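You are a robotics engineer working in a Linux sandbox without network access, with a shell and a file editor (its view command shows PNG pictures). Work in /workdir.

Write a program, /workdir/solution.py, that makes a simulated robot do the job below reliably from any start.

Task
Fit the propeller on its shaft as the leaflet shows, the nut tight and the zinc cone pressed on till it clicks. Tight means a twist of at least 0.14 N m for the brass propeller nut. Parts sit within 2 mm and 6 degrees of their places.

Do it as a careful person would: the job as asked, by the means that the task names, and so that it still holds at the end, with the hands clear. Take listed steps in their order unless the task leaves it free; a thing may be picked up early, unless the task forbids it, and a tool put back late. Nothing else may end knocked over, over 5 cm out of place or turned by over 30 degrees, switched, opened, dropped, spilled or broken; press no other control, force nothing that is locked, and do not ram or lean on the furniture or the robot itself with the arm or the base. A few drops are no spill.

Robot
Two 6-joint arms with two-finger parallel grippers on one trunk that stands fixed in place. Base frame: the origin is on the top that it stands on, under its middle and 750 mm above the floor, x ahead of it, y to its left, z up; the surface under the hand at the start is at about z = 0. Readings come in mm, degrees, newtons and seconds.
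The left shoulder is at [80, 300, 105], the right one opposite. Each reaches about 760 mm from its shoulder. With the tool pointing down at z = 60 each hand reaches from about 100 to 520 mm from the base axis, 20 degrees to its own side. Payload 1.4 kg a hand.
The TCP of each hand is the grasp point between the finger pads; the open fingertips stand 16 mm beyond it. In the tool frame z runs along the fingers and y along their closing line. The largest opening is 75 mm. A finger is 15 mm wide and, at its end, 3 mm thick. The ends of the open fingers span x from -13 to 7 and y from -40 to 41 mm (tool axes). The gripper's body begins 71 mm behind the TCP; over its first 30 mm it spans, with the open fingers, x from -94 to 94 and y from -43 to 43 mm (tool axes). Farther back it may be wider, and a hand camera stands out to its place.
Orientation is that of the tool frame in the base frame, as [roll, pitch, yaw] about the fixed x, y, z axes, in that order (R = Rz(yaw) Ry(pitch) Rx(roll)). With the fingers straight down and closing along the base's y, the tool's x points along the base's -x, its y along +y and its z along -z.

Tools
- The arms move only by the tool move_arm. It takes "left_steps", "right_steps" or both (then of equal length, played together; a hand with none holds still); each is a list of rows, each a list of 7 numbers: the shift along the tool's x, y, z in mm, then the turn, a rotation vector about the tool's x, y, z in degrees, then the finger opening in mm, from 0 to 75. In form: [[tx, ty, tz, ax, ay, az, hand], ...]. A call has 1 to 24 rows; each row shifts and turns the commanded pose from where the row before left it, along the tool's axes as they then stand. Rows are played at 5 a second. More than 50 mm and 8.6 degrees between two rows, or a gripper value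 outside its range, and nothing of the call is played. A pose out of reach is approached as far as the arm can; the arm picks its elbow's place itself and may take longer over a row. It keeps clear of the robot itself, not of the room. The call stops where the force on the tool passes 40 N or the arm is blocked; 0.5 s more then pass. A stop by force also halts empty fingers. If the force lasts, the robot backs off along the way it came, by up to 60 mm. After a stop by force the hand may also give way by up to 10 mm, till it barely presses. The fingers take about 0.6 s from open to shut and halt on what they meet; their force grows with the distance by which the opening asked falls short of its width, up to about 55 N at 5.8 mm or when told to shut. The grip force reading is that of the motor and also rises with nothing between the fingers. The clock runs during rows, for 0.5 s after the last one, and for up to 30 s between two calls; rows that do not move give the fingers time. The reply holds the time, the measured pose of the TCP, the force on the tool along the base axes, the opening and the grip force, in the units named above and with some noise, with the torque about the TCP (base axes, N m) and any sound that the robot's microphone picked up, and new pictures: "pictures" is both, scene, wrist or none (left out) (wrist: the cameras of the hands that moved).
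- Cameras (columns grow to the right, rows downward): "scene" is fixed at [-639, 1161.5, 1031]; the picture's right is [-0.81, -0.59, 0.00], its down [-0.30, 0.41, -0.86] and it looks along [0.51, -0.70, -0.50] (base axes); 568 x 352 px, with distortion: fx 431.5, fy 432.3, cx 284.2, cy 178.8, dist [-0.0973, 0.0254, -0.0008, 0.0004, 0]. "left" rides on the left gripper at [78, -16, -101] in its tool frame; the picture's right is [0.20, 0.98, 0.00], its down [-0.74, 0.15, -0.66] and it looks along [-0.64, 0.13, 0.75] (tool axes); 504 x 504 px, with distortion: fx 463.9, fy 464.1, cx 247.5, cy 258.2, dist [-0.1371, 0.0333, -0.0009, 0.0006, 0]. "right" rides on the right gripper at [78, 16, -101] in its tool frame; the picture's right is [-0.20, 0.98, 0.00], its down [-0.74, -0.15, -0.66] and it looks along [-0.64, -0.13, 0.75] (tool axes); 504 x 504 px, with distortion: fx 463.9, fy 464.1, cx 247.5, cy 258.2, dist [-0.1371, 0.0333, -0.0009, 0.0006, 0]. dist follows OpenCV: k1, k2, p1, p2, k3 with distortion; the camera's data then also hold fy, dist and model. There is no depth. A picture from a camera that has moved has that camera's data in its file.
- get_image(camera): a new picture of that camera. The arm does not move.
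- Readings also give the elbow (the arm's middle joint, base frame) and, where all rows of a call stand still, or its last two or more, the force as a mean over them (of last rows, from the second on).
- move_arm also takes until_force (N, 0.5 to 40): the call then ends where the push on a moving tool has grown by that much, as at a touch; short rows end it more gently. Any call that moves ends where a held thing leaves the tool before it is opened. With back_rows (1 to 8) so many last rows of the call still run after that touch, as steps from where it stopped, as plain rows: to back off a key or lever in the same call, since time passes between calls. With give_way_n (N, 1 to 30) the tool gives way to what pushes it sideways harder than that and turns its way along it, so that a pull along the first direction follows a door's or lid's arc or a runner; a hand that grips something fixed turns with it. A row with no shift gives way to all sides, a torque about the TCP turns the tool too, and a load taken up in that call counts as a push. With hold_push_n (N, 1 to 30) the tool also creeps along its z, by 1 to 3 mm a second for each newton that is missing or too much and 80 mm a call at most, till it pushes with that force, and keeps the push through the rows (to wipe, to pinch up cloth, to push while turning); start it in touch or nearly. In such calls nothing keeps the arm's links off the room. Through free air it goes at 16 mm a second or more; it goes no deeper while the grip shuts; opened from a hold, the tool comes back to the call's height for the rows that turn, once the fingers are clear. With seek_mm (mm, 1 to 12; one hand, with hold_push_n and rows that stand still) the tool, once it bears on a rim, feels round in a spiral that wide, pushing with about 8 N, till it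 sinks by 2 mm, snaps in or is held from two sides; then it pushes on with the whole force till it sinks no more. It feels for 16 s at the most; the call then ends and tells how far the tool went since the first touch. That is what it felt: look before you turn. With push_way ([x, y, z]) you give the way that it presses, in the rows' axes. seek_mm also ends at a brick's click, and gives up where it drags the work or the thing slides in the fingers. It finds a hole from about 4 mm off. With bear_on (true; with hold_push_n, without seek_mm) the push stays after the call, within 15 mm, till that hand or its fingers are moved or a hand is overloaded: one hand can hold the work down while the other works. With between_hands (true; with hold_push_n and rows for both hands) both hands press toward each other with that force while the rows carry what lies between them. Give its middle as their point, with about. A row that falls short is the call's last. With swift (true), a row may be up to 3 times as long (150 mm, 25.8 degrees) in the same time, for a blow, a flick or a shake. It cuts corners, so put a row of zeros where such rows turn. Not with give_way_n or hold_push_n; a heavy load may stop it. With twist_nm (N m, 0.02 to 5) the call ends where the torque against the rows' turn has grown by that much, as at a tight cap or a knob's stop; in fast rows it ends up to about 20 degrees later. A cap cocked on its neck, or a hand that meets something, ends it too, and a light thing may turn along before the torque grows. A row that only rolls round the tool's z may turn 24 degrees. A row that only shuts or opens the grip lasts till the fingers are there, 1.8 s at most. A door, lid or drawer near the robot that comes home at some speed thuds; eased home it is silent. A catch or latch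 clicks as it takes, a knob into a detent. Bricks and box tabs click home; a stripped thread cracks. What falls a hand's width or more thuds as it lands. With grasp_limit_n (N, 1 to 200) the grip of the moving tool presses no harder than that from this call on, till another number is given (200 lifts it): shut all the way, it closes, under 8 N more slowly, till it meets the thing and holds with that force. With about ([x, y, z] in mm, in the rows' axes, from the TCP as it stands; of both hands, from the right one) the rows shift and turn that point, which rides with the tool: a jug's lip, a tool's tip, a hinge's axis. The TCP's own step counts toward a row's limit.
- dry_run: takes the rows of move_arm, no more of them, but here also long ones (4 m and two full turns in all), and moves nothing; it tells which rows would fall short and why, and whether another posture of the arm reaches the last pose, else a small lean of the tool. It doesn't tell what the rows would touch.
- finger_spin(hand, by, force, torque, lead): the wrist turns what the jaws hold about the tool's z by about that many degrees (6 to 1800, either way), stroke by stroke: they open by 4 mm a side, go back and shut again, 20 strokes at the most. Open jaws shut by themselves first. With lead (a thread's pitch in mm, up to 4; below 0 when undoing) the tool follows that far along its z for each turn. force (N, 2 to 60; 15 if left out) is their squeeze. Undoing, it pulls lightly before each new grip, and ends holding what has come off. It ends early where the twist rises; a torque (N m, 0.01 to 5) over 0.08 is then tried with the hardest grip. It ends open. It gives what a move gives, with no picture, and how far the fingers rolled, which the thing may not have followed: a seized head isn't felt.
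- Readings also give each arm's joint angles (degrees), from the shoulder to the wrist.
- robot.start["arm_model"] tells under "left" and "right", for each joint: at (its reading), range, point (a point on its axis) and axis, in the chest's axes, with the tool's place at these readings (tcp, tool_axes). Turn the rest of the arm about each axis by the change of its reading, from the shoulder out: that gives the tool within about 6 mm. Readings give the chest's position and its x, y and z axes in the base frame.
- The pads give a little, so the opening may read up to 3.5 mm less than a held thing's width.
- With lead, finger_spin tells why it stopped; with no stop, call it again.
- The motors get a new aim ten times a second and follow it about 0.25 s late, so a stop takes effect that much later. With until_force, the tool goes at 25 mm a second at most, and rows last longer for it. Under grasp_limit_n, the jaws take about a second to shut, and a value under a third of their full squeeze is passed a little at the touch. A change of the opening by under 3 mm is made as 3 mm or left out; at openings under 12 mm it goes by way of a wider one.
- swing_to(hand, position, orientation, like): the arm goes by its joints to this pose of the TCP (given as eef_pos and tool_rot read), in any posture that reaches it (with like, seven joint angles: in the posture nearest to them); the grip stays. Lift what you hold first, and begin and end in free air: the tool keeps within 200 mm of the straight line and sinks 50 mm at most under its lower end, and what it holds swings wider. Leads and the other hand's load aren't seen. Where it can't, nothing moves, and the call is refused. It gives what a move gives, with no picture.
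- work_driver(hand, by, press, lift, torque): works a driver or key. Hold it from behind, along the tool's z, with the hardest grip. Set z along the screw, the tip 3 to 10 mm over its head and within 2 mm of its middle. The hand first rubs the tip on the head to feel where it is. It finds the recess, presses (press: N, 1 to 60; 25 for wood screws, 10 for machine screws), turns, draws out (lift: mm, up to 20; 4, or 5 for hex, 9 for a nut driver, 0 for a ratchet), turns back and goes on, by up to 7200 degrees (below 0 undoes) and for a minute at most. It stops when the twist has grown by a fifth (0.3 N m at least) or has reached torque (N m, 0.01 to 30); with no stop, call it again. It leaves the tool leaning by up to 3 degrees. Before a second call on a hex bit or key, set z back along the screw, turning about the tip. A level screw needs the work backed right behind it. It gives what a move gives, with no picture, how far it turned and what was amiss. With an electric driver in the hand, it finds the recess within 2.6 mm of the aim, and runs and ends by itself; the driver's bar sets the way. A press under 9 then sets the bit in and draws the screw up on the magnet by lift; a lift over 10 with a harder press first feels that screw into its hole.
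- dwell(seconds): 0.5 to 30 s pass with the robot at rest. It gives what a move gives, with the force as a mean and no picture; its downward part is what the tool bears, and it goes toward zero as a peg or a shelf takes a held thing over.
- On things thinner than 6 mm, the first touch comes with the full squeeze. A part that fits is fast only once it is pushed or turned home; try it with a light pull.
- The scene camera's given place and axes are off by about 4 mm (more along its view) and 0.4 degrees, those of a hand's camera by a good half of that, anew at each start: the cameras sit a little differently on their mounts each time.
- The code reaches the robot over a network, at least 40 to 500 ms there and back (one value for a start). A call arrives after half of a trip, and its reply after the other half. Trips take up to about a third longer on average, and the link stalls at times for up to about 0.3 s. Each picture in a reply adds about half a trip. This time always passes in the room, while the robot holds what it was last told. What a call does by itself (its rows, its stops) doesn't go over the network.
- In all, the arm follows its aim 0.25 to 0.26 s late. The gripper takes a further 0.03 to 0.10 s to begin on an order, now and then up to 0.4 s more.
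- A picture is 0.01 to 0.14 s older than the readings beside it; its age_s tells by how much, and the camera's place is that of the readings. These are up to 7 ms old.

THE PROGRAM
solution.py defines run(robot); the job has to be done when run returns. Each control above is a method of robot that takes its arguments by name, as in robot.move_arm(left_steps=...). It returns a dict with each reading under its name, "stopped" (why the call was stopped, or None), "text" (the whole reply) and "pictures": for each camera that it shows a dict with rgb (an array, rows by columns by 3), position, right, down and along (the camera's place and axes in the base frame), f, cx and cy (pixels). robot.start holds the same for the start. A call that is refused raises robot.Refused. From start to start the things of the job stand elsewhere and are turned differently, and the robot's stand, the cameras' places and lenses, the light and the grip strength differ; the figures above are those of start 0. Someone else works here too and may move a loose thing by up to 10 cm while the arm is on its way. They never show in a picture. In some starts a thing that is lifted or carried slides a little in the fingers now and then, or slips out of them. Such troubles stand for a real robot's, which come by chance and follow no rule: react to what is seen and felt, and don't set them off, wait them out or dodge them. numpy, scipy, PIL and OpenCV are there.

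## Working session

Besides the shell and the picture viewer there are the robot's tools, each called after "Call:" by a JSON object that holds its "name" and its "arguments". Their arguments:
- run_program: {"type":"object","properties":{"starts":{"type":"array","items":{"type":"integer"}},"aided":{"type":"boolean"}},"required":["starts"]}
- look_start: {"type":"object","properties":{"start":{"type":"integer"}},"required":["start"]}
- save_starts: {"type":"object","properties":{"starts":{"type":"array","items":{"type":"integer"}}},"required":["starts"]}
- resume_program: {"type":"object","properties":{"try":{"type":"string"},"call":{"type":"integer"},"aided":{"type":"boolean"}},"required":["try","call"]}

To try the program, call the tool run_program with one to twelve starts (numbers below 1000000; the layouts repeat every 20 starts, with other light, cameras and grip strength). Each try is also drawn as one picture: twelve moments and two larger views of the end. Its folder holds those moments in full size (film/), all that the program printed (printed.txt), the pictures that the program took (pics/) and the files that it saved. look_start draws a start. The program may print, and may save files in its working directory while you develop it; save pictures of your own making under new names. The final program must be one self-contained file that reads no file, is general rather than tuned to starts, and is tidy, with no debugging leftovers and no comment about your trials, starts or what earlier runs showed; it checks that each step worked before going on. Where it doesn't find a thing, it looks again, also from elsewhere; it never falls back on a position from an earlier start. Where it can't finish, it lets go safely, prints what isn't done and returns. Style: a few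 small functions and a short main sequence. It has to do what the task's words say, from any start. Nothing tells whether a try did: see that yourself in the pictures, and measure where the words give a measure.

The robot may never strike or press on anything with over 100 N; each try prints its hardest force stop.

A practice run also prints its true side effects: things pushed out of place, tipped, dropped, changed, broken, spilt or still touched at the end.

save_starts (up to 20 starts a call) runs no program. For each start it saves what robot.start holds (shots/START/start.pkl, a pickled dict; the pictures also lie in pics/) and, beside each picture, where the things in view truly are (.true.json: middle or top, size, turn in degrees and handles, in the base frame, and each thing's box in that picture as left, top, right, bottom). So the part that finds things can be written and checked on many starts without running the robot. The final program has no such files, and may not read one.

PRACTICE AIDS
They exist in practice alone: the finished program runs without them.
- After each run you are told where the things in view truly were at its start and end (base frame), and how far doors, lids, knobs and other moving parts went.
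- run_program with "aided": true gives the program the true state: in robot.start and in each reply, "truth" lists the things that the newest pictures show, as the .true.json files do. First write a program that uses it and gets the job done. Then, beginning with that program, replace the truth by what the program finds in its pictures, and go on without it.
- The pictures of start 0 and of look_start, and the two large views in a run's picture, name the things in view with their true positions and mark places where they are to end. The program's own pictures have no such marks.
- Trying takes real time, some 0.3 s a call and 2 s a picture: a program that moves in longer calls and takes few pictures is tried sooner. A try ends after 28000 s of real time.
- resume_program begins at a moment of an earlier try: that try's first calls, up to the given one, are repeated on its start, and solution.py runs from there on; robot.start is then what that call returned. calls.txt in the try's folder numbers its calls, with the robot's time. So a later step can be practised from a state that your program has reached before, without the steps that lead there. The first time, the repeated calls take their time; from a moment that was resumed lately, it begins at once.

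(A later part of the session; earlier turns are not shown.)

```bash
cd /workdir; cat src/h_take.py
```

```text
# ---------------------------------------------------------------- taking a part

TIP = SHAFT.z[-1]
HOVER = TIP + 14
# Stages of a low approach: height, and distance back along the fingers.
WAY_IN = [(35, 60), (9, 60), (9, 20), (9, 0)]
LEVELS = [body.z[-1] for body in (BOARD[0], STAND[0])] + [0]


def update_parts(bench, view, but=None):
    """Checks the loose parts that a view should show, and looks in it for those that are lost."""
    for part in [part for part in bench.loose() if part is not but and not part.lost]:
        if colour_match(view, part, part.T)[2] > .9 and not hidden(part.centre(), view.eye(), bench.screens()):
            track(view, part)
    known = [part for part in bench.loose() if not part.lost]
    for part, poses in spot_parts(bench, [view], [part for part in bench.loose() if part.lost]).items():
        for T, score in poses[::-1]:
            if score > .33 and all(norm(part.centre(T) - other.centre()) > 20 for other in known):
                log('   found', part.name, part.centre(T), 'tilt %.0f score %.2f' % (tilt_of(T), score))  #DEV
                part.seen_at(T)


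def confirm(bench, part, yaw):
    """Has a close look at a part, and a second one from the side unless it plainly stands upright."""
    arm = bench.arms_for(part.centre())[0]
    bearing = arm.bearing(part.centre())
    step = 55 * np.sign(bearing - arm.bearing(bench.boards[arm].T[:3, 3]))
    if part.height < 15 and tilt_of(part.T) > 60:
        yaw += wrap(np.degrees(np.arctan2(*part.T[1::-1, 2])) - bearing, 180) - step / 2
    view = bench.view_of(arm, part.centre(), 240, yaw, 0)
    score = track(view, part, 10, least=.3)
    update_parts(bench, view, but=part)
    if not part.lost and (score < .6 or tilt_of(part.T) > 9):
        part.lost = examine(view, bench.view_of(arm, part.centre(), 200, yaw + step, 10), part) < .43
    return not part.lost


def locate(bench, part):
    """Makes sure where a part lies. If it isn't where it was, looks for it all over the table, nearby first."""
    last = bench.boards[bench.right].T[:3, 3] if part.T is None else part.centre()
    by_stand = apply(bench.stand.T @ spin("z", np.arange(0, 360, 72)), [[65, 0, 15]])[:, 0]
    aims = sorted([*by_stand, *grid([160, 310, 460], np.arange(-450, 451, 150), [0])], key=lambda aim: norm(aim - last))
    yaw = 0
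    for aim in [last * [1, 1, 0], *aims]:
        if not part.lost and confirm(bench, part, yaw):
            return
        aim, yaw = aim + RANDOM.uniform(-20, 20, 3) * [1, 1, 0], RANDOM.uniform(-30, 30)
        update_parts(bench, bench.view_of(bench.arms_for(aim)[0], aim, 300, yaw, -5))
    raise Trouble(f"the {part.name} was not found")


def holds(part, pitches):
    """Hand poses in a part's frame, and how poor each is."""
    hexagon = part.period == 60
    yaw, pitch, shallow = grid(np.arange(0, 360, 30 if hexagon else 10), pitches, [0, 2, 4]).T
    height = part.grip + np.where(np.abs(pitch) > 110, -shallow, shallow)
    hands = up(height) @ tool([0, 0, 0], yaw, pitch) @ pose(-PINCH)
    cost = np.abs(np.abs(pitch) - part.pitch) / 15 + shallow / 2
    by_corners = hexagon & (yaw % 60 == 0)
    return hands, np.where(by_corners & (tilt_of(part.T) < 60), np.inf, cost)


def strain(arm, hands, lift):
    """How awkward it is to reach these poses and to rise from them; infinite where the arm can't."""
    spare = np.minimum(arm.spare(hands), arm.spare(up(lift) @ hands))
    q = np.nan_to_num(arm.joints(hands))
    failures = sum(4 * np.exp(-(norm(q - failed, axis=-1) / 25) ** 2) for failed in arm.failed)
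    return np.where(spare > 2, 5 / np.maximum(spare, 2) + np.abs(q[..., 4:]) @ [1 / 40, 1 / 80] + failures, np.inf)


def crowding(bench, arm, part, hands):
    """How tight it is for the open hand at these poses and above them; infinite where it would touch."""
    others = bench.things(arm, part, bench.other_hand, *bench.supports)
    q = arm.joints(up([0, 10, 25, 50])[:, None] @ hands)
    gap = room(arm, q, others, part.opening).min(0)
    below = room(arm, q[0], bench.supports, part.opening)
    return np.where((gap > 0) & (below > -1), 6 / (np.maximum(gap, 0) + 2) + np.maximum(1 - below, 0), np.inf)


def cheapest(bench, arm, part, hands, cost, lift, count):
    """Of hand poses with a cost, those that can be used: their indices and whole costs, the cheapest first."""
    cost = np.where(tilt_of(hands) > 115, cost + strain(arm, hands, lift), np.inf)
    kept = np.argsort(cost)[:min(count, np.isfinite(cost).sum())]
    if len(kept):
        cost[kept] += crowding(bench, arm, part, hands[kept])
    return sorted([(k, cost[k]) for k in kept if np.isfinite(cost[k])], key=lambda pair: pair[1])


def seat_for(bench, arm, part, hold):
    """The pose in which a part so held is best put on the shaft, and its cost."""
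    yaws = np.arange(0, 360, 10.)
    if part.name == "sleeve":
        yaws = yaw_of(bench.parts[1].T) + np.arange(0, 360, 90)
    seats, low = pose(bench.stand.T[:3, 3]) @ up(part.seat) @ spin("z", yaws), max(75 - part.seat, 10)
    for k, cost in cheapest(bench, arm, part, up(low) @ seats @ hold, 0 * yaws, HOVER + 5 - part.seat - low, 8):
        return seats[k], cost
    return None, np.inf


def free_spots(bench, arm, part):
    """A few places on an arm's board that are handy and far from other things."""
    places = apply(bench.boards[arm].T, grid(np.arange(-80, 81, 20), np.arange(-70, 71, 20), [9]))
    taken = [apply(thing.T, thing.skin) for thing in [bench.stand, bench.leaflet, bench.boards[arm], *bench.parts]
             if thing.T is not None and thing is not part]
    taken = np.vstack(taken)
    free = norm(places[:, None, :2] - taken[taken[:, 2] > 10, :2], axis=-1).min(1)
    merit, spots = np.minimum(free, 70) - np.abs(norm(places - arm.base, axis=1) - 290) / 8, []
    for place in places[np.argsort(-merit)]:
        if all(norm(place - spot) > 40 for spot in spots):
            spots.append(place)
    return np.array(spots[:3])


def rest_for(bench, arm, part, hold):
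    """The pose in which a part so held is best put down to be taken anew, and its cost."""
    tilts = [*np.linspace(-part.topples, part.topples, 5), *part.lying, *np.negative(part.lying)]
    spot, yaw, tilt = grid(range(3), np.arange(-120, 121, 15), tilts).T
    places = free_spots(bench, arm, part)[spot.astype(int)]
    rests = spin("z", arm.bearing(places[0]) + yaw) @ spin("y", tilt) @ spin("z", -yaw_of(hold))
    rests = pose(places - part.centre(rests) * [1, 1, 0]) @ up(-part.lowest(rests)) @ rests
    cost = spot / 2 + np.where(np.abs(tilt) <= part.topples, np.abs(tilt) / 15, 6 + 5 * np.abs(np.cos(np.radians(yaw))))
    for k, cost in cheapest(bench, arm, part, rests @ hold, cost, 70, 80):
        return rests[k], cost
    return None, np.inf


def choose_hold(bench, arm, part, pitches, goal_for):
    """The best hold on a part as it lies that also serves at a goal; None if there is none."""
    ways, cost = holds(part, pitches)
    gap = clearance(apply(part.T, part.face), 0, bench.supports + [bench.stand])
    hands = up(-gap * (abs(gap) < 12)) @ part.T @ ways
    tall = [other for other in bench.loose() if other.height > 20 and other is not part] + bench.screens()
    cost = cost + 3 * hidden(part.centre(), (up(12) @ hands @ arm.mount)[:, :3, 3], tall)
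    best, least = None, np.inf
    usable = cheapest(bench, arm, part, hands, cost, 70, 900)
    for k, cost in usable[::len(usable) // 60 + 1]:
        if cost < least and (cost := cost + goal_for(bench, arm, part, ways[k])[1]) < least:
            best, least = ways[k], cost
    log('   plan', part.name, goal_for.__name__, len(usable), 'cost %.1f' % least, '' if best is None else ('pitch %.0f' % (180 - tilt_of(best)), apply(best, [PINCH])[0] - [0, 0, part.grip], arm.joints(part.T @ best)))  #DEV
    return best


def in_hand(view, part, hold):
    """The hand's pose in the frame of the part that it holds; the part may have slid or tipped in the fingers."""
    hand, fits = view.arm.hand(view.q), []
    for tilt in (0, -8, 8, -16, 16, -28, 28):
        guess = hand @ pose(PINCH) @ spin("y", tilt) @ pose(-PINCH) @ inv(hold)
        for T in (guess, snap(view, part.model, guess, 7)[0]):
            T = fit([view], part.model, T, (3, 1, 3, 3, 6, 6), ((10, 7, 5), (5, 3), (3, 2, 2)), hand)[0]
            slid = norm(apply(T @ hold, [PINCH]) - apply(hand, [PINCH]))
            fits.append((T, edge_match(view, part.model, T) - .03 * (tilt != 0) - slid / 150))
        if best_of(fits)[1] > .55:
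            break
    T, score = best_of(fits)
    log('   in hand', part.name, parts_of(pose(-PINCH) @ inv(hand) @ T @ hold @ pose(PINCH)), 'score %.2f' % score)  #DEV
    note(view, part.model, T)  #DEV
    if score < .25:
        raise Trouble(f"the {part.name} is not seen in the fingers")
    return inv(T) @ hand


def pick(bench, arm, part, hold):
    """Picks a part up by a hold; gives the hold that came of it."""
    over = part.T @ hold
    bench.go(arm, up(max(85 - over[2, 3], 35)) @ over)
    arm.opening = part.opening
    for height, spread in (35, 9), (12, 4):
        arm.slide(up(height) @ part.T @ hold)
        track(arm.look(), part, spread, least=.28)
        if part.lost:
            arm.failed.append(arm.joints(over))
            raise Trouble(f"the {part.name} is not where it was")
    arm.slide(part.T @ hold, 4, until_force=10)
    if part.thin and (hold @ pose(PINCH))[2, 3] > part.grip + 1:
        arm.sink(4, 1, 3)
    log('   at grasp, miss', (part.T @ hold)[:3, 3] - arm.pose()[:3, 3])  #DEV
    planned, hold = hold, inv(part.T) @ arm.pose()
    bench.held = hold
    if not -4 < arm.fingers(0) - part.width < (5 if part.period == 60 and tilt_of(part.T) > 60 else 1):
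        arm.fingers(part.opening)
        arm.failed.append(arm.joints(part.T @ planned))
        raise Trouble(f"the {part.name} was not gripped")
    rise(arm, apply(inv(hold), part.skin), HOVER if bench.on_shaft(part.T) else 70)
    return in_hand(arm.look(), part, hold)


def put_down(bench, arm, part, hold):
    rest = rest_for(bench, arm, part, hold)[0]
    if rest is None:
        raise Trouble(f"there is no place to put the {part.name} down")
    log('   put down', part.name, part.centre(rest), 'tilt %.0f' % tilt_of(rest))  #DEV
    bench.go(arm, up(65) @ rest @ hold, part, hold)
    arm.slide(up(7) @ rest @ hold, 15)
    arm.sink(12, 1.5, 4)
    arm.fingers(part.opening)
    bench.held = None
    upright = pose(part.centre(rest) * [1, 1, 0] + [0, 0, 9]) @ spin("z", yaw_of(rest))
    part.seen_at(upright if tilt_of(rest) < part.topples + 5 else rest)


def open_ways(bench, arm, part):
    """Shifts by which a part can slide, and how unhandy the place is where each leaves it."""
    shifts = apply(spin("z", np.arange(0, 360, 15)), np.outer(np.arange(0, 101, 10), [1, 0, 0]))
    gaps = clearance(apply(up(4) @ part.T, part.skin) + shifts[..., None, :], 0, bench.things(arm, part))
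    shifts = shifts[:, 3::2][np.cumprod(gaps > min(gaps[0, 0], 0) - 2, 1)[:, 3::2] > 0]
    from_stand, from_arm = (norm(part.centre() + shifts - place, axis=1) for place in (bench.stand.T[:3, 3], arm.base))
    return shifts, np.abs(from_arm - 290) / 30 - np.minimum(from_stand, 190) / 10


def touches(part, shifts, pushing):
    """Places for the fingertips to move a part by these shifts: behind it to push it, or else on top of it."""
    points, count = apply(part.T, part.face) - part.centre(), len(shifts)
    if pushing:
        aside = -unit(shifts) * (10 - (points @ unit(shifts).T).min(0))[:, None]
        return (part.centre() + aside) * [1, 1, 0] + np.outer(RANDOM.choice(LEVELS, count), [0, 0, 1])
    aside = RANDOM.normal(size=(count, 3)) * [1, 1, 0] * (part.width / 2 - 9) / 2
    return part.centre() + aside + [0, 0, points[:, 2].max()]


def plan_rake(bench, arm, part, pushing):
    """A pose of the shut hand and a shift by which it brings the part into the open; None if there is none."""
    shifts, cost = open_ways(bench, arm, part)
    if not len(shifts):
        return None
    drawn = RANDOM.integers(len(shifts), size=30000)
    yaw, pitch, roll = RANDOM.uniform(0, [360, 60, 360], (len(drawn), 3)).T
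    places, shifts = touches(part, shifts[drawn], pushing), shifts[drawn]
    hands = tool(places, yaw, pitch) @ spin("z", roll) @ up(-16)
    cost = cost[drawn] + strain(arm, hands, 10) + pitch / 10 + pushing * places[:, 2] / 5
    kept = np.flatnonzero(np.isfinite(cost) & (places[:, 2] < apply(part.T, part.skin)[:, 2].max() + 2 - 4 * pushing))
    others = bench.things(arm, part, bench.other_hand)
    for (height, back), share in [*product([(2, 0)], (0, 1, .5)), *product(WAY_IN[:-1], (0, 1))]:
        stage = pose(share * shifts[kept] + [0, 0, height]) @ hands[kept] @ up(-back)
        kept, stage = kept[arm.spare(stage) > 2], stage[arm.spare(stage) > 2]
        kept = kept[room(arm, arm.joints(stage), others + [part] * (pushing and not share), 1) > 0]
    for k in sorted(kept, key=cost.__getitem__)[:1]:
        return hands[k], pose(shifts[k])


def rake(bench, part, pushing):
    """Brings a part into the open with the shut fingers, by pushing or by drawing it; False if no hand can."""
    for arm in bench.arms_for(part.centre()):
        if plan := plan_rake(bench, arm, part, pushing):
            break
    else:
        return False
    hand, shift = pose(-part.centre()) @ plan[0], plan[1]
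    log('   rake', arm.side, 'push' if pushing else 'draw', part.centre(), apply(hand, [[0, 0, 16]])[0], shift[:3, 3], 'pitch %.0f' % (180 - tilt_of(hand)), arm.joints(plan[0]))  #DEV
    arm.fingers(0)
    way_in = [up(height) @ plan[0] @ up(-back) for height, back in WAY_IN]
    bench.go(arm, way_in[0])
    for stage in way_in[1:-1]:
        arm.slide(stage)
    track(arm.look(), part, 9, least=.28)
    arm.slide(up(9) @ pose(part.centre()) @ hand, 5, until_force=10)
    arm.sink(14 if pushing else 25, 1.5, 4)
    start = up(0 if pushing else -3) @ arm.pose()
    arm.follow(arm.joints(pose(np.linspace(0, shift[:3, 3], 9)) @ start), 5, until_force=15)
    part.T, end = shift @ part.T, arm.pose()
    for height, back in WAY_IN[::-1]:
        arm.slide(up(height) @ end @ up(-back))
    return True


def make_room(bench, part):
    """Makes room at a part that can't be gripped where it lies; the means for it take turns."""
    means = [partial(rake, pushing=True), partial(rake, pushing=False), uncover]
    for _ in means:
        part.tries += 1
        if means[(part.tries - 1) % len(means)](bench, part):
            return
    raise Trouble(f"the {part.name} can't be reached")


def fetch(bench, part):
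    """Takes a part so that it can be put on the shaft, if need be by putting it down better first."""
    for _ in range(6):
        for other in [other for other in bench.loose() if other.lost and other is not part] + [part]:
            locate(bench, other)
        choices = [(seat_for, np.arange(20, part.steepest + 1, 5)), (rest_for, np.arange(-175, 181, 5))]
        for (goal_for, pitches), arm in product(choices, bench.arms_for(part.centre())):
            hold = choose_hold(bench, arm, part, pitches, goal_for)
            if hold is not None:
                break
        else:
            make_room(bench, part)
            continue
        hold = bench.held = pick(bench, arm, part, hold)
        if 12 < 180 - tilt_of(hold) < part.steepest + 7 and seat_for(bench, arm, part, hold)[0] is not None:
            return arm, hold
        put_down(bench, arm, part, hold)
    raise Trouble(f"the {part.name} could not be taken well")
```

```bash
cd /workdir; cat src/i_fit.py src/j_job.py; cat dev/col1.py dev/res.py dev/replay.py dev/lw2.py dev/drop.py dev/rec.py
```

```text
# ---------------------------------------------------------------- putting a part on the shaft

THREAD_START, THREAD_PITCH = 11.5, 1.75


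def see_shaft(bench, view):
    """How far from its known place the shaft appears in a view, as a shift; None if it doesn't show."""
    top = bench.stand.T @ up(TIP - 15)
    model = [body.moved(inv(top) @ thing.T, drawn=thing.name != "spacer") for thing in (bench.stand, *bench.parts)
             if thing not in bench.loose() for body in thing.model if body is not SHAFT]
    model.append(SHAFT.moved(up(15 - TIP)))
    T, score, _ = fit([view], model, snap(view, model, top, 7)[0], (2, 2, 2, .3, .3, .3), ((4, 3), (3, 2, 2)))
    log('   shaft', T[:3, 3] - top[:3, 3], 'score %.2f' % score)  #DEV
    note(view, model, T)  #DEV
    return T[:3, 3] - top[:3, 3] if score > .22 else None


def see_on_shaft(bench, view, part, heights, turns=(0,)):
    """Looks for a part at these heights over its seat; gives its pose as seen and its height, or None twice."""
    shift = see_shaft(bench, view)
    seat = pose(bench.stand.T[:3, 3] + (0 if shift is None else shift)) @ up(part.seat) @ spin("z", yaw_of(part.T))
    fits = []
    for height, turn in product(heights, turns):
        model = part.model + [SHAFT.moved(up(-part.seat - height), drawn=False)] * (part.name != "cone")
        T = fit([view], model, seat @ up(height) @ spin("z", turn), (1, 1, 4, 2, 2, 10))[0]
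        likely = norm((T - seat)[:2, 3]) < 4 and colour_match(view, part, T)[0] > .15
        fits.append((T, edge_match(view, model, T) * likely))
    T, score = best_of(fits)
    note(view, part.model, T)  #DEV
    log('   on shaft', part.name, parts_of(inv(seat) @ T), 'score %.2f' % score, 'true', true_offset(view.arm.reply, part))  #DEV
    return (T, (T - seat)[2, 3]) if score > (.5 if part.thin else .33) else (None, None)


def aim(bench, arm, part, hold, goal, shifts):
    """Looks at the held part over the shaft's tip; gives the hold, and the seat as it is seen from there."""
    lift = up(HOVER - part.seat)
    for _ in range(2):
        arm.slide(lift @ pose(np.mean(shifts or [[0, 0, 0]], 0)) @ goal @ hold)
        view = arm.look()
        hold = bench.held = in_hand(view, part, hold)
        view.hide(apply(arm.pose() @ inv(hold), part.skin))
        shows = view.at(view.free, view.pixel(apply(bench.stand.T, [[0, 0, TIP - 6]])))[0]
        shift = see_shaft(bench, view) if shows else None
        shifts += [] if shift is None else [shift]
        log('   aim', part.name, (arm.pose() @ inv(hold) - pose(np.mean(shifts or [[0, 0, 0]], 0)) @ goal)[:3, 3] + [0, 0, part.seat], 'yaw %.0f' % yaw_of(arm.pose()), 'true', true_offset(arm.reply, part))  #DEV
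    return hold, pose(np.mean(shifts or [[0, 0, 0]], 0)) @ goal


def height_of(arm, hold, seat):
    return (arm.pose() @ inv(hold) - seat)[2, 3]


def wiggle(arm, hold, radius, twist):
    """Works the held part down a little, in circles."""
    s = np.linspace(0, 1, 25)[1:]
    swell, phase = np.minimum(1, 5 * np.minimum(s, 1 - s)), 6 * np.pi * s
    shifts = np.c_[radius * swell * np.cos(phase), radius * swell * np.sin(phase), -5 * s]
    path = pose(shifts) @ arm.pose() @ inv(hold) @ spin("z", twist * np.sin(2 * np.pi * s)) @ hold
    arm.follow(arm.joints(path), 1.6, until_force=12)


def find_hole(bench, arm, part, hold):
    """Brings the part over the shaft's tip; where it lands on the tip, tries round about. Gives hold and seat."""
    goal, on_tip = seat_for(bench, arm, part, hold)[0], TIP - part.seat
    bench.go(arm, up(HOVER + 5 - part.seat) @ goal @ hold, part, hold)
    step, shifts = 1.8 if part.seat > 130 else 4.5, []
    for way in [0, 0], [-1, 0], [1, 0], [0, 1], [0, -1], [-2, 0], [2, 0]:
        hold, seat = aim(bench, arm, part, hold, goal, shifts)
        seat = pose(step * apply(spin("z", yaw_of(seat @ hold)), [[*way, 0]])[0]) @ seat
        arm.approach(up(on_tip + 3) @ seat @ hold)
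        log('   over', way, (arm.pose() @ inv(hold) - seat)[:3, 3], 'true', true_offset(arm.reply, part))  #DEV
        free = arm.sink(11, 1, 5)
        if 2 < on_tip - height_of(arm, hold, seat) < (6 if free else 9):
            wiggle(arm, hold, 1.2, 0)
            arm.sink(max(height_of(arm, hold, seat) - on_tip + 8, 1), 1, 6)
        log('   then', (arm.pose() @ inv(hold) - seat)[:3, 3] - [0, 0, on_tip], 'true', true_offset(arm.reply, part))  #DEV
        if height_of(arm, hold, seat) < on_tip - 6:
            return hold, seat
        arm.slide(up(8) @ arm.pose())
    raise Trouble(f"the {part.name} did not go over the shaft")


def lower(bench, arm, part, hold, seat):
    """Takes the part down the shaft, as far as it slides and the hand can follow."""
    heights = np.arange(height_of(arm, hold, seat), THREAD_START if part.name == "nut" else 0, -.5)
    placed = pose(bench.stand.T[:3, 3] + up(part.seat)[:3, 3] - seat[:3, 3]) @ seat
    free = np.cumprod(room(arm, arm.joints(up(heights) @ placed @ hold), [bench.stand]) > -1) if len(heights) else []
    bottom = height_of(arm, hold, seat) - .5 * sum(free)
    for _ in range(10):
        arm.sink(height_of(arm, hold, seat) - bottom + .5, 2.5, 6)
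        log('   height %.1f of %.1f' % (height_of(arm, hold, seat), bottom), 'true', true_offset(arm.reply, part))  #DEV
        if height_of(arm, hold, seat) < bottom + 5:
            return
        wiggle(arm, hold, 1.8, 6 * (part.name == "sleeve"))
        if height_of(arm, hold, seat) < bottom + 1:
            return


def press(arm):
    """Pushes the held cone down till it clicks; False if it doesn't."""
    for force in (20, 26, 32):
        if "snap" not in arm.heard and "click" not in arm.heard:
            arm.sink(12 + force / 4, 2, force)
            log('   pressed', arm.reply.get('heard'), arm.read('contact_force'))  #DEV
    if arm.read("contact_force")[2] > 10:
        arm.slide(up(2) @ arm.pose())
    return "snap" in arm.heard or "click" in arm.heard


def let_go(bench, arm, part):
    """Opens the hand and draws it off upward."""
    arm.fingers(max(part.opening, arm.opening or min(arm.read("gripper_width") + 14, OPEN)))
    bench.held = None
    rise(arm, height=HOVER + part.height / 2 if bench.on_shaft(arm.pose(), 40) else 70)


def put_on(bench, part):
    arm, hold = fetch(bench, part)
    arm.heard = ""
    hold, seat = find_hole(bench, arm, part, hold)
    if part.name == "cone":
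        part.home = press(arm)
    else:
        lower(bench, arm, part, hold, seat)
    part.T = pose(bench.stand.T[:3, 3]) @ up(part.seat) @ spin("z", yaw_of(seat))
    let_go(bench, arm, part)


def make_safe(bench, part):
    """After trouble: lets go of the part where the shaft bears it, or else puts it down, and lifts the hand."""
    for arm in list(bench.out):
        if bench.held is not None:
            part.T, part.lost = arm.pose() @ inv(bench.held), True
            if arm.holding() and not (bench.on_shaft(part.T) and part.T[2, 3] < TIP - 4):
                put_down(bench, arm, part, bench.held)
        let_go(bench, arm, part)


def shaft_view(bench, part):
    """A picture of the shaft and of a part's place on it."""
    target = bench.stand.T[:3, 3] + [0, 0, (TIP + part.seat + part.height) / 2]
    return bench.view_of(next(iter(bench.out)), target, 240, 0, 10)


def is_down(bench, part):
    """Whether a part that was let go at the shaft has reached its seat; the nut, its thread."""
    if part.T is None or not bench.on_shaft(part.T, 30):
        return False
    view, rest = shaft_view(bench, part), THREAD_START if part.name == "nut" else 0
    T, height = see_on_shaft(bench, view, part, [rest])
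    if T is None:
        T, height = see_on_shaft(bench, view, part, np.arange(0, TIP + 2 - part.seat, 3.), (0, 30))
    part.lost = T is None
    if not part.lost:
        part.seen_at(pose(bench.stand.T[:3, 3]) @ up(part.seat + height) @ spin("z", yaw_of(T)))
    return not part.lost and height < rest + 3 and (part.home or part.name != "cone")


# ---------------------------------------------------------------- turning a part on the shaft

TIGHT, WIDE = .4, 54
BLADES_ON_LEAFLET, BLADE_GAP = 90, 97


def stroke_for(bench, part, opening):
    """The arm and hold that turn a seated part farthest at a time, and the range of the hand's yaw."""
    options = []
    for arm, pitch in product(bench.arms, range(15, 46, 5)):
        hold, yaws = up(part.grip + 1) @ tool([0, 0, 0], 0, pitch) @ pose(-PINCH), np.arange(-112, 113, 2.)
        yaws += arm.bearing(part.centre())
        hands = pose(bench.stand.T[:3, 3]) @ up(part.seat) @ spin("z", yaws) @ hold
        usable = np.isfinite(strain(arm, hands, 35))
        things = bench.things(arm, part, bench.other_hand, *bench.parts[2:])
        usable[usable] = room(arm, arm.joints(hands[usable]), things, opening) > 8
        for run in np.split(yaws, np.flatnonzero(~usable)):
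            if len(run) > 1:
                span = run[-1] - run[1]
                stroke = 120 if span >= 122 else 60
                middle = np.clip(arm.bearing(part.centre()), run[1] + stroke / 2, run[-1] - stroke / 2)
                merit = min(span, stroke + 10) - abs(pitch - 28) / 3 - abs(middle - arm.bearing(part.centre())) / 4
                options.append(((arm, hold, middle - stroke / 2, middle + stroke / 2), merit))
    if not options:
        raise Trouble(f"no hand can turn the {part.name}")
    return best_of(options)[0]


def swing(arm, foot, yaw):
    """Turns the gripped part, bearing on it lightly. Gives the angle, clockwise, and whether the twist ended it."""
    s, start = np.linspace(0, 1, 25)[1:], yaw_of(arm.pose())
    turn = spin("z", wrap(yaw - start) * s)
    free = arm.follow(arm.joints(pose(foot) @ up(-s) @ turn @ pose(-foot) @ arm.pose()), twist_nm=TIGHT)
    return wrap(start - yaw_of(arm.pose())), not free


def see_seated(bench, arm, part):
    """Updates the height and turn of a part on the shaft; gives its foot as it is seen from the hand."""
    for _ in range(2):
        view = arm.look()
        T, height = see_on_shaft(bench, view, part, part.T[2, 3] - part.seat + np.array([0, 2, -2]), (0, 20, -20))
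        if T is not None:
            part.T = pose(bench.stand.T[:3, 3]) @ up(part.seat + height) @ spin("z", yaw_of(T))
            return T[:3, 3]
        arm.slide(up(6) @ arm.pose())
    raise Trouble(f"the {part.name} is not seen on the shaft")


def see_blades(view, propeller):
    """Updates the turn of the seated propeller from its hub and blades; gives its foot as it is seen in the view."""
    fits = []
    for T in propeller.T @ spin("z", np.arange(-55, 61, 5)):
        shown = view.at(view.free, view.pixel(apply(T, BLADE_RIMS[0]))) > 0
        rims = [v[shown] for v in BLADE_RIMS]
        edges = [np.vstack(v) for v in zip(rims, view.outline(PROPELLER[:1], T))]
        T = align({view: edges}, T, T, (4, 4, 2, .5, .5, 6), (12, 8, 5, 3, 2))[0]
        fits.append(align({view: rims}, T, T, (.1, .1, .1, .1, .1, .3), [2])[:2])
    T, score = best_of(fits)
    log('   blades score %.2f' % score, 'yaw %.1f' % yaw_of(T), T[:3, 3] - propeller.T[:3, 3], 'wrong %.2f' % max(s for U, s in fits if abs(wrap(yaw_of(U) - yaw_of(T), 120)) > 4), 'true', true_offset(view.arm.reply, propeller), TRUE['stand']['yaw'])  #DEV
    if score < .27:
        raise Trouble("the blades are not seen")
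    propeller.T = pose(propeller.T[:3, 3]) @ spin("z", yaw_of(T))
    propeller.fill(HUB_AND_BLADES)
    return T[:3, 3]


def turn_blades(bench, propeller, yaw):
    """Turns the seated propeller by its hub."""
    see_blades(shaft_view(bench, propeller), propeller)
    if abs(wrap(yaw - yaw_of(propeller.T))) < 2.5:
        return
    arm, hold, least, most = stroke_for(bench, propeller, OPEN)
    log('   strokes', arm.side, 'pitch %.0f' % (180 - tilt_of(hold)), least, most)  #DEV
    middle, arm.opening = (least + most) / 2, OPEN
    bench.go(arm, up(50) @ pose(propeller.T[:3, 3]) @ spin("z", middle) @ hold)
    for stroke in range(8):
        arm.slide(up(12) @ pose(propeller.T[:3, 3]) @ spin("z", middle) @ hold)
        foot = see_blades(arm.look(), propeller)
        lack = wrap(yaw - yaw_of(propeller.T))
        log('   blades lack %.1f' % lack)  #DEV
        if abs(lack) < 1.5 + stroke / 3:
            return let_go(bench, arm, propeller)
        turn = np.clip(lack, least - most, most - least)
        for height in (12, 0):
            arm.slide(up(height) @ pose(foot) @ spin("z", middle - turn / 2) @ hold, 12, until_force=12)
        arm.fingers(0)
        turned, _ = swing(arm, foot, yaw_of(arm.pose()) + turn)
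        log('   turned %.0f of %.0f' % (-turned, turn), arm.read('gripper_width'), arm.read('contact_force'))  #DEV
        propeller.T = propeller.T @ spin("z", -turned)
        arm.fingers(OPEN)
        arm.slide(up(12) @ arm.pose())
    raise Trouble("the blades did not turn as they should")


def set_blades(bench, propeller):
    """Makes the blades stand over the plate as on the leaflet."""
    turn_blades(bench, propeller, yaw_of(bench.stand.T) + BLADES_ON_LEAFLET)


def uncover(bench, part):
    """Turns the blades so that a gap comes over a part that has fallen under them; False if they can't help."""
    propeller, nut, (x, y, _) = bench.parts[1], bench.parts[5], part.centre() - bench.stand.T[:3, 3]
    if not propeller.fitted or nut.fitted or np.hypot(x, y) > 140:
        return False
    turn = np.degrees(np.arctan2(y, x)) - yaw_of(propeller.T) - BLADE_GAP + RANDOM.uniform(-25, 25)
    log('   uncover', x, y, wrap(turn, 120))  #DEV
    turn_blades(bench, propeller, yaw_of(propeller.T) + wrap(turn, 120))
    return True


def by_flats(nut, foot, hold, most):
    """The hand's pose at the nut's flats, turned back as far as it may be."""
    return pose(foot) @ spin("z", most + 4 - (most + 4 - yaw_of(nut.T) - 30) % 60) @ hold


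def tighten(bench, nut):
    """Turns the nut down stroke by stroke, until it has twice withstood the full twist on its seat."""
    arm, hold, least, most = stroke_for(bench, nut, WIDE)
    log('   strokes', arm.side, 'pitch %.0f' % (180 - tilt_of(hold)), least, most)  #DEV
    foot, stops, doubt = nut.T[:3, 3], 0, True
    bench.go(arm, up(30) @ by_flats(nut, foot, hold, most))
    arm.opening = WIDE
    for stroke in range(80):
        arm.slide(by_flats(nut, foot, hold, most))
        if doubt or stroke % 4 == 0:
            foot = see_seated(bench, arm, nut)
        if stops >= 2 and nut.T[2, 3] < nut.seat + 2.6:
            return let_go(bench, arm, nut)
        if stops > 4:
            raise Trouble("the nut jammed before it was down")
        arm.slide(by_flats(nut, foot, hold, most), 5)
        doubt = abs(arm.fingers(0) - nut.width + 1) > 1.8
        if not doubt:
            turned, doubt = swing(arm, foot, least)
            log('   stroke', stroke, 'w', arm.read('gripper_width'), 'turned %.0f' % turned, doubt, 'M', arm.read('ft_torque') * 100, 'F', arm.read('contact_force'), 'true', true_offset(arm.reply, nut))  #DEV
            stops = stops * (turned < 20) + doubt
            sunk = up(-min(THREAD_PITCH * turned / 360, max(nut.T[2, 3] - nut.seat, 0)))
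            foot, nut.T = apply(sunk, [foot])[0], sunk @ pose(nut.T[:3, 3]) @ spin("z", yaw_of(arm.pose()) - 30)
        else: log('   not flats', arm.read('gripper_width'))  #DEV
        arm.fingers(WIDE)
    raise Trouble("the nut did not come tight")


# ---------------------------------------------------------------- the job

ATTEMPTS = 10


def fit_part(bench, part):
    """Puts a part on the shaft, unless it is there already; sees that it is down and that the blades stand right."""
    if not is_down(bench, part):
        put_on(bench, part)
        if not is_down(bench, part):
            raise Trouble("it is not down on its seat")
    if part in bench.parts[1:6] and not persist(set_blades, bench, bench.parts[1]):
        print("The blades could not be turned as on the leaflet.")
    if part.name == "nut":
        tighten(bench, part)
    part.T[2, 3], part.fitted = part.seat, True


def persist(step, bench, part):
    """Does a step; after trouble, lets go and begins it anew from how things stand. False if it never works."""
    for attempt in range(ATTEMPTS):
        try:
            if attempt:
                make_safe(bench, part)
            step(bench, part)
            return True
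        except Trouble as trouble:
            print(f"{part.name}: {trouble}")
            log('!! TROUBLE', trouble)  #DEV
    return False


def clear_hands(bench):
    """Lets go of what is still held and draws the hands back, as far as that can be done."""
    for _ in range(3):
        try:
            for part in bench.loose()[:1]:
                make_safe(bench, part)
            for arm in list(bench.out):
                bench.park(arm)
            return
        except Trouble as trouble:
            print(f"clearing the hands: {trouble}")


def run(robot):
    robot = Rec(robot)  #DEV
    bench = Bench(robot)
    try:
        survey(bench)
        for part in bench.parts:
            log('==', part.name)  #DEV
            STATES.append(state_of(bench))  #DEV
            if not persist(fit_part, bench, part):
                raise Trouble(f"the {part.name} could not be fitted")
        import resource; log('== DONE', time.process_time(), resource.getrusage(0).ru_maxrss // 1024, 'MB')  #DEV
    except Trouble as trouble:
        print(f"Stopped: {trouble}. Not fitted: {', '.join(part.name for part in bench.loose())}.")
        log('!! FAILED', trouble)  #DEV
    except Exception: import traceback; log('!! FAILED', traceback.format_exc()); print('CRASH')  #DEV
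    clear_hands(bench)
    robot.save(states=STATES, notes=save_notes(), poses=POSES)  #DEV
exec(open('/workdir/dev/core.py').read())
D=load('061_start152'); bench=bench_of(D,0); arm=bench.left
print(bench.stand.T[:3,3])
for n in (61,62,64,69,70,72,78,80,82,89,98,107):
    c=D['calls'][n]; arm.reply=c; H=arm.pose(); arm.opening=54
    tip=apply(inv(H),apply(bench.stand.T,[[0,0,160]]))[0]; tip2=apply(inv(H),[[172,58,160]])[0]
    print(n,'tip in tool',tip,tip2,'axis',H[2,:3],'room %.1f'%room(arm,arm.now(),[bench.stand],54),'F tool',H[:3,:3].T@arm.read('contact_force'))
# usage: res.py run,k,count[,call,side] ... [extra files]
import sys,pickle,base64,subprocess
extra=[x for x in sys.argv[1:] if x.endswith('.py')]; S={}
for a in [x.split(',') for x in sys.argv[1:] if x not in extra]:
    D=pickle.load(open(f'/workdir/runs/{a[0]}/log.pkl','rb')); k=int(a[1]); st=dict([s for s in D['states'] if sum(s['fitted'])==k][0],k=k,count=int(a[2]),drop=None)
    if len(a)>3: st.update(n=int(a[3]),drop=a[4])
    S[D['calls'][st['n']].get('t',D['calls'][0]['t'])]=st; print(a[0],'resume at call',st['n'])
open('/workdir/dev/state.py','w').write(f"\nimport base64\nSTARTS = pickle.loads(base64.b64decode({base64.b64encode(pickle.dumps(S))}))\n")
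subprocess.run(['/workdir/build.sh','dev/rec.py','dev/state.py','dev/x_res.py',*extra])
exec(open('/workdir/dev/core.py').read())
def campose(p):
    T=np.eye(4); T[:3,:3]=Rotation.from_matrix(np.array([p['right'],p['down'],p['along']]).T).as_matrix(); T[:3,3]=p['position']; return T
def view_from(bench,D,run,name,width=75):
    side=name.split('_')[1]; arm=getattr(bench,side); arm.reply=D['calls'][0]
    M=inv(arm.reading())@campose(D['calls'][0]['pictures'][side])
    p=json.load(open(f'/workdir/runs/{run}/pics/{name}.json')); p['rgb']=cv2.imread(f'/workdir/runs/{run}/pics/{name}.png')[...,::-1].copy()
    H=campose(p)@inv(M)
    arm.reply={side+'_eef_pos':H[:3,3],side+'_tool_rot':Rotation.from_matrix(H[:3,:3]).as_euler('xyz',degrees=True),side+'_gripper_width':width}
    return View(p,arm)
exec(open('/workdir/dev/replay.py').read())
D=load('061_start152'); bench=bench_of(D,0); part=bench.parts[4]
names='028_right 030_right 033_right 035_right 038_right 041_right 043_right 046_right 048_right 051_right 053_right 224_right 250_right 268_right'.split()
for name in names:
    v=view_from(bench,D,'060_start152',name)
    print(name,{p.name:[(np.int32(p.centre(T)).tolist(),round(tilt_of(T)),round(float(sc),2)) for T,sc in spot_parts(bench,[v],[p])[p]] for p in bench.parts[3:5]+bench.parts[6:]})


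# ---- stress test: lets each part fall once on its way
DROPPED = {}
_go = Bench.go
def go_and_drop(self, arm, hand, part=None, hold=None):
    rng = DROPPED.setdefault('rng', np.random.default_rng(int(abs(self.stand.T[0, 3]) * 1000)))
    if part is None or DROPPED.get(part.name, 0) >= 1:
        return _go(self, arm, hand, part, hold)
    DROPPED[part.name] = DROPPED.get(part.name, 0) + 1
    play = arm.play
    def dropping(rows, **options):
        if len(rows) < 5: return play(rows, **options)
        k = int(rng.integers(0, max(1, min(len(rows), 24) * .95)))
        rows = rows[:k] + [r[:6] + [min(75, part.width + 10.)] for r in rows[k:k + 3]]
        arm.play = play
        play(rows); arm.opening = part.opening; log('   DROP', part.name, k, arm.pose()[:3, 3])
        raise Trouble('test drop')
    arm.play = dropping
    try: _go(self, arm, hand, part, hold)
    finally: arm.play = play
Bench.go = go_and_drop
ATTEMPTS = 6


# ---- development recorder
import pickle, time, sys
def log(*a): print(*a, file=open('log.txt', 'a'))
np.set_printoptions(suppress=True, linewidth=200, precision=1)
class Rec:
    def __init__(s, robot):
        s.r = robot; s.start = robot.start; s.Refused = robot.Refused; s.n = 0; s.calls = [s.strip(robot.start)]; s.last = robot.start
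    def strip(s, r):
        r = dict(r); r['pictures'] = {k: {a: b for a, b in v.items() if a != 'rgb'} for k, v in (r.get('pictures') or {}).items()}; return r
    def __getattr__(s, name):
        def f(**kw):
            r = getattr(s.r, name)(**kw); s.n += 1; s.last = r; s.calls.append(s.strip(r))
            side = 'left' if 'left_steps' in kw or kw.get('hand') == 'left' else 'right'
            rows = np.array(kw.get(side + '_steps', [[0] * 7]))
            if name != 'dry_run':
                log(f'  #{s.n} t{r["t"]} {side[0]} n{len(rows)} d{rows[:, :6].sum(0)} w{rows[-1, 6]:.0f}', {k: v for k, v in kw.items() if 'steps' not in k}, '->', r[side + '_eef_pos'], 'F', r[side + '_contact_force'], 'M', r[side + '_ft_torque'], 'w', r[side + '_gripper_width'], 'g', r[side + '_grip_force'], '|'.join(l for l in r['text'].split('\n') if not l.startswith(('left', 'right', 'chest', 't:', 'truth'))), {k: v for k, v in r.items() if not k.startswith(('left', 'right', 'chest')) and k not in ('t', 'truth', 'text', 'stopped', 'pictures')} or '')
            return r
        return f
    def save(s, **extra): pickle.dump(dict(calls=s.calls, **extra), open('log.pkl', 'wb'))
def truth(r, name):
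    for t in r.get('truth', []):
        if name in t['name']: return t
KEY={'thrust washer':'thrust','sleeve':'sleeve','spacer':'spacer','lock washer':'lock w','nut':'propeller nut','cone':'cone','propeller':'white prop'}
STATES=[]; NOTES=[]; POSES=[]; TRUE={}
def note(view, model, T):
    if view.arm is not None: NOTES.append((view.__dict__.setdefault("uid", len(NOTES)), view.arm.side, view.pixel(apply(T, view.outline(model, T)[0])), view.arm.robot.n if hasattr(view.arm.robot,'n') else 0)); POSES.append((NOTES[-1][3], view.arm.side, sys._getframe(1).f_code.co_name, getattr(sys._getframe(1).f_locals.get('part'), 'name', ''), T.copy()))
def true_offset(r, part):
    t = truth(r, KEY[part.name]); s = truth(r, 'shaft stand')
    if s: TRUE['stand'] = s
    s = TRUE.get('stand')
    if t and s: return f"{np.array(t['centre']) - [*s['centre'][:2], part.height / 2]} tilt {t['tilt']} yaw {t['yaw']}"
def save_notes():
    out = {}
    for i, view, px, n in NOTES: out.setdefault(i, [n, view, []])[2].append(px.astype(np.float32))
    return list(out.values())
def state_of(bench):
    return dict(n=bench.robot.n, arms=[(a.offsets, a.mount, a.cast, a.opening) for a in bench.arms], poses=[None if t.T is None else t.T.copy() for t in (bench.stand, bench.leaflet, *bench.boards.values(), *bench.parts)], fitted=[p.fitted for p in bench.parts], lost=[p.lost for p in bench.parts], out=[a.side for a in bench.out])
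def restore(robot, st):
    global find_mount, colour_cast
    find_mount = lambda *a: None; colour_cast = lambda *a: None
    robot.start = dict(robot.start); robot.start['pictures'] = {'left': {'rgb': 0}, 'right': {'rgb': 0}}
    bench = Bench(robot); bench.unseen = []; robot.n = st["n"]; robot.calls = robot.calls[:1] + [dict(pictures={})] * st["n"]
    for a, v in zip(bench.arms, st['arms']): a.offsets, a.mount, a.cast, a.opening = v
    for t, T in zip((bench.stand, bench.leaflet, *bench.boards.values(), *bench.parts), st['poses']): t.T = T
    for p, f in zip(bench.parts, st['fitted']): p.fitted = f
    for p, f in zip(bench.parts, st['lost']): p.lost = f
    if bench.parts[1].fitted: bench.parts[1].fill(HUB_AND_BLADES)
    bench.out = {a for a in bench.arms if a.side in st['out']}
    return bench
```

```bash
cd /workdir; cat dev/core.py dev/ed.py dev/x_res.py; ls runs | tail -60; nproc; python3 dev/lw2.py
```

```text
import glob,pickle,json,sys,time
for f in sorted(glob.glob('/workdir/src/[a-y]_*.py')): exec(compile(open(f).read(),f,'exec'))
np.set_printoptions(suppress=True,linewidth=200,precision=2)
class Fake:
    def __init__(s,st): s.start=pickle.load(open(f'/workdir/shots/{st%20}/start.pkl','rb')) if isinstance(st,int) else st
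def truths(st):
    T={}
    for f in glob.glob(f'/workdir/shots/{st%20}/pics/*.true.json'):
        d=json.load(open(f)); d=d.get('things',d) if isinstance(d,dict) else d
        for t in d: T[t['name']]=t
    return T
def draw(view,model,T,im=None,col=(255,0,0),s=1):
    im=cv2.resize(view.rgb,None,fx=s,fy=s,interpolation=cv2.INTER_CUBIC) if im is None else im
    P,D=view.outline(model,T)
    for u in view.pixel(apply(T,P)): cv2.circle(im,tuple(np.int32(((u+.5)*s-.5)*16)),10,col,-1,cv2.LINE_AA,4)
    return im
def sheet(ims,cols,size=None,out='/workdir/pics/m.png'):
    ims=[cv2.resize(i,(size,size),interpolation=cv2.INTER_AREA) if size else i for i in ims]
    ims=[np.ascontiguousarray(i[::-1,::-1]) for i in ims]
    for k,i in enumerate(ims): cv2.putText(i,str(k),(3,13),0,.45,(255,255,0),1)
    ims+=[0*ims[0]]*(-len(ims)%cols)
    cv2.imwrite(out,np.vstack([np.hstack(ims[k:k+cols]) for k in range(0,len(ims),cols)])[...,::-1])
def load(run):
    D=pickle.load(open(f'/workdir/runs/{run}/log.pkl','rb'))
    first=len([c for c in D['calls'] if len(c)==1]); F={cam:iter(sorted(glob.glob(f'/workdir/runs/{run}/pics/*_{cam}.png'),key=lambda f:int(f.split('/')[-1].split('_')[0]))) for cam in ('left','right','scene')}
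    if first: D['calls'][0]['pictures']={}; F={cam:iter(list(F[cam])[-sum(cam in c['pictures'] for c in D['calls']):]) for cam in F}
    for n,c in enumerate(D['calls']):
        for cam,p in c['pictures'].items(): p['rgb']=cv2.imread(next(F[cam]))[...,::-1].copy()
    return D
def views_of(D,offsets=None):
    arms={s:Arm(Fake(D['calls'][0]),s) for s in ('left','right')}; out=[]
    if offsets:
        for s in arms: arms[s].offsets=offsets[s]
    for n,c in enumerate(D['calls']):
        for cam,p in c['pictures'].items():
            if cam!='scene':
                arms[cam].reply=c; v=View(p,arms[cam]); v.n=n; v.reply=c; out.append(v)
    return arms,out
def alltruth(D):
    T={}
    for c in D['calls'][::-1]:
        for t in c.get('truth',[]): T[t['name']]=t
    return T
def bench_of(D,k):
    st=D['states'][k]; bench=Bench(Fake(D['calls'][0])); bench.unseen=[]
    for a,v in zip(bench.arms,st['arms']): a.offsets,a.mount,a.cast,a.opening=v; a.reply=D['calls'][st['n']]
    for t,T in zip((bench.stand,bench.leaflet,*bench.boards.values(),*bench.parts),st['poses']): t.T=T
    for p,f,l in zip(bench.parts,st['fitted'],st['lost']): p.fitted=f; p.lost=l
    if bench.parts[1].fitted: bench.parts[1].fill(HUB_AND_BLADES)
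    return bench
log=print; note=lambda *a:None; truth=lambda *a:None; KEY={p.name:p.name for p in make_parts()}; true_offset=lambda *a:None
def sub(f, *pairs):
    f = '/workdir/src/' + f.replace('.py', '') + '.py'; s = open(f).read()
    for a, b in zip(pairs[::2], pairs[1::2]):
        assert s.count(a) == 1, (f, s.count(a), a)
        s = s.replace(a, b)
    open(f, 'w').write(s)
def redef(f, name, text):
    import re
    f = '/workdir/src/' + f.replace('.py', '') + '.py'; s = open(f).read()
    m = re.search(r'^( *)def %s\(.*?(?=\n\n\n|\n\n\1def |\n\Z|\n\n\1@)' % name, s, re.S | re.M); assert m, name
    open(f, 'w').write(s[:m.start()] + text.strip('\n') + s[m.end():])


def run(robot):
    STATE = STARTS[min(STARTS, key=lambda t: abs(t - robot.start['t']))]
    robot = Rec(robot)
    bench = restore(robot, STATE); k = STATE['k']
    if STATE['drop']:
        arm = getattr(bench, STATE['drop']); bench.out = {arm}; arm.opening = 60
        part = bench.parts[k]; part.T, part.lost = pose(arm.pose()[:3, 3]), True
    try:
        for part in bench.parts[k:k + STATE['count']]:
            log('==', part.name); STATES.append(state_of(bench))
            if not persist(fit_part, bench, part): raise Trouble('failed')
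        log('== DONE', time.process_time())
    except (Trouble, robot.Refused) as trouble: log('!! FAILED', trouble); print('FAILED')
    except Exception: import traceback; log('!! FAILED', traceback.format_exc()); print('CRASH')
    clear_hands(bench)
    robot.save(states=STATES, notes=save_notes(), poses=POSES)
ATTEMPTS = 3
036_start5
037_start5
038_start5
039_start4
040_start3
041_start8
042_start4
043_start3
044_start120
044_start121
044_start122
044_start123
044_start124
045_start125
045_start126
045_start127
045_start128
045_start129
046_start130
046_start131
046_start132
046_start133
046_start134
047_start122
048_start135
048_start136
048_start137
048_start138
048_start139
049_start140
049_start141
049_start142
049_start143
049_start144
050_start141
050_start143
051_start141
052_start145
052_start146
052_start147
052_start148
052_start149
053_start149
054_start149
055_start149
056_start5
057_start3
058_start149
059_start1
059_start12
059_start17
059_start7
060_start150
060_start151
060_start152
060_start153
060_start154
061_start152
061_start154
062_start0
2
028_right {'spacer': [], 'lock washer': [], 'cone': [([298, 261, 32], 22, 0.26), ([231, 341, 17], 25, 0.26)]}
030_right {'spacer': [([210, 235, 10], 10, 0.31), ([225, 325, 25], 93, 0.25)], 'lock washer': [([209, 242, 13], 26, 0.32)], 'cone': [([232, 364, 23], 22, 0.37), ([295, 265, 29], 24, 0.26)]}
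033_right {'spacer': [([228, 128, 12], 27, 0.28), ([166, 343, 9], 100, 0.27)], 'lock washer': [], 'cone': []}
035_right {'spacer': [([218, 243, 10], 27, 0.3)], 'lock washer': [([219, 247, 9], 9, 0.27)], 'cone': [([244, 346, 35], 2, 0.3), ([216, 224, 26], 0, 0.27), ([295, 267, 30], 22, 0.26)]}
038_right {'spacer': [([238, 328, 25], 18, 0.26), ([302, 286, 12], 22, 0.26)], 'lock washer': [([242, 344, 24], 18, 0.33)], 'cone': [([445, 113, 27], 34, 0.38)]}
041_right {'spacer': [([273, -310, 6], 30, 0.49)], 'lock washer': [([276, -314, 7], 29, 0.3)], 'cone': [([380, -304, 20], 3, 0.6), ([268, -317, 25], 26, 0.32)]}
043_right {'spacer': [([271, -309, 7], 30, 0.47), ([131, -206, 18], 87, 0.28)], 'lock washer': [([275, -312, 7], 30, 0.33)], 'cone': []}
046_right {'spacer': [([228, -114, 18], 28, 0.37)], 'lock washer': [([239, -111, 6], 5, 0.66), ([139, -156, 9], 29, 0.29)], 'cone': [([228, -115, 20], 28, 0.42)]}
048_right {'spacer': [([239, -113, 14], 93, 0.26)], 'lock washer': [([233, -112, 6], 23, 0.28)], 'cone': [([231, -113, 20], 21, 0.37)]}
051_right {'spacer': [([273, -312, 6], 34, 0.57), ([231, -111, 12], 9, 0.37), ([439, -134, 18], 96, 0.25)], 'lock washer': [([231, -110, 8], 16, 0.59), ([272, -312, 8], 30, 0.29)], 'cone': [([229, -117, 25], 21, 0.63), ([380, -304, 21], 11, 0.58), ([273, -314, 26], 26, 0.29)]}
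053_right {'spacer': [([270, -310, 5], 34, 0.56)], 'lock washer': [([270, -310, 12], 30, 0.34)], 'cone': [([379, -304, 17], 15, 0.56), ([265, -301, 21], 26, 0.39)]}
224_right {'spacer': [([235, -111, 16], 8, 0.4)], 'lock washer': [([236, -110, 11], 3, 0.67)], 'cone': [([234, -113, 23], 22, 0.62), ([107, 60, 30], 39, 0.3), ([133, 260, 26], 31, 0.27)]}
250_right {'spacer': [([228, -115, 19], 8, 0.4)], 'lock washer': [([230, -112, 10], 32, 0.6)], 'cone': [([230, -116, 17], 24, 0.7), ([377, -304, 22], 21, 0.28)]}
268_right {'spacer': [([232, -112, 12], 26, 0.34)], 'lock washer': [([238, -105, 6], 5, 0.59)], 'cone': [([224, -120, 20], 40, 0.35)]}
```

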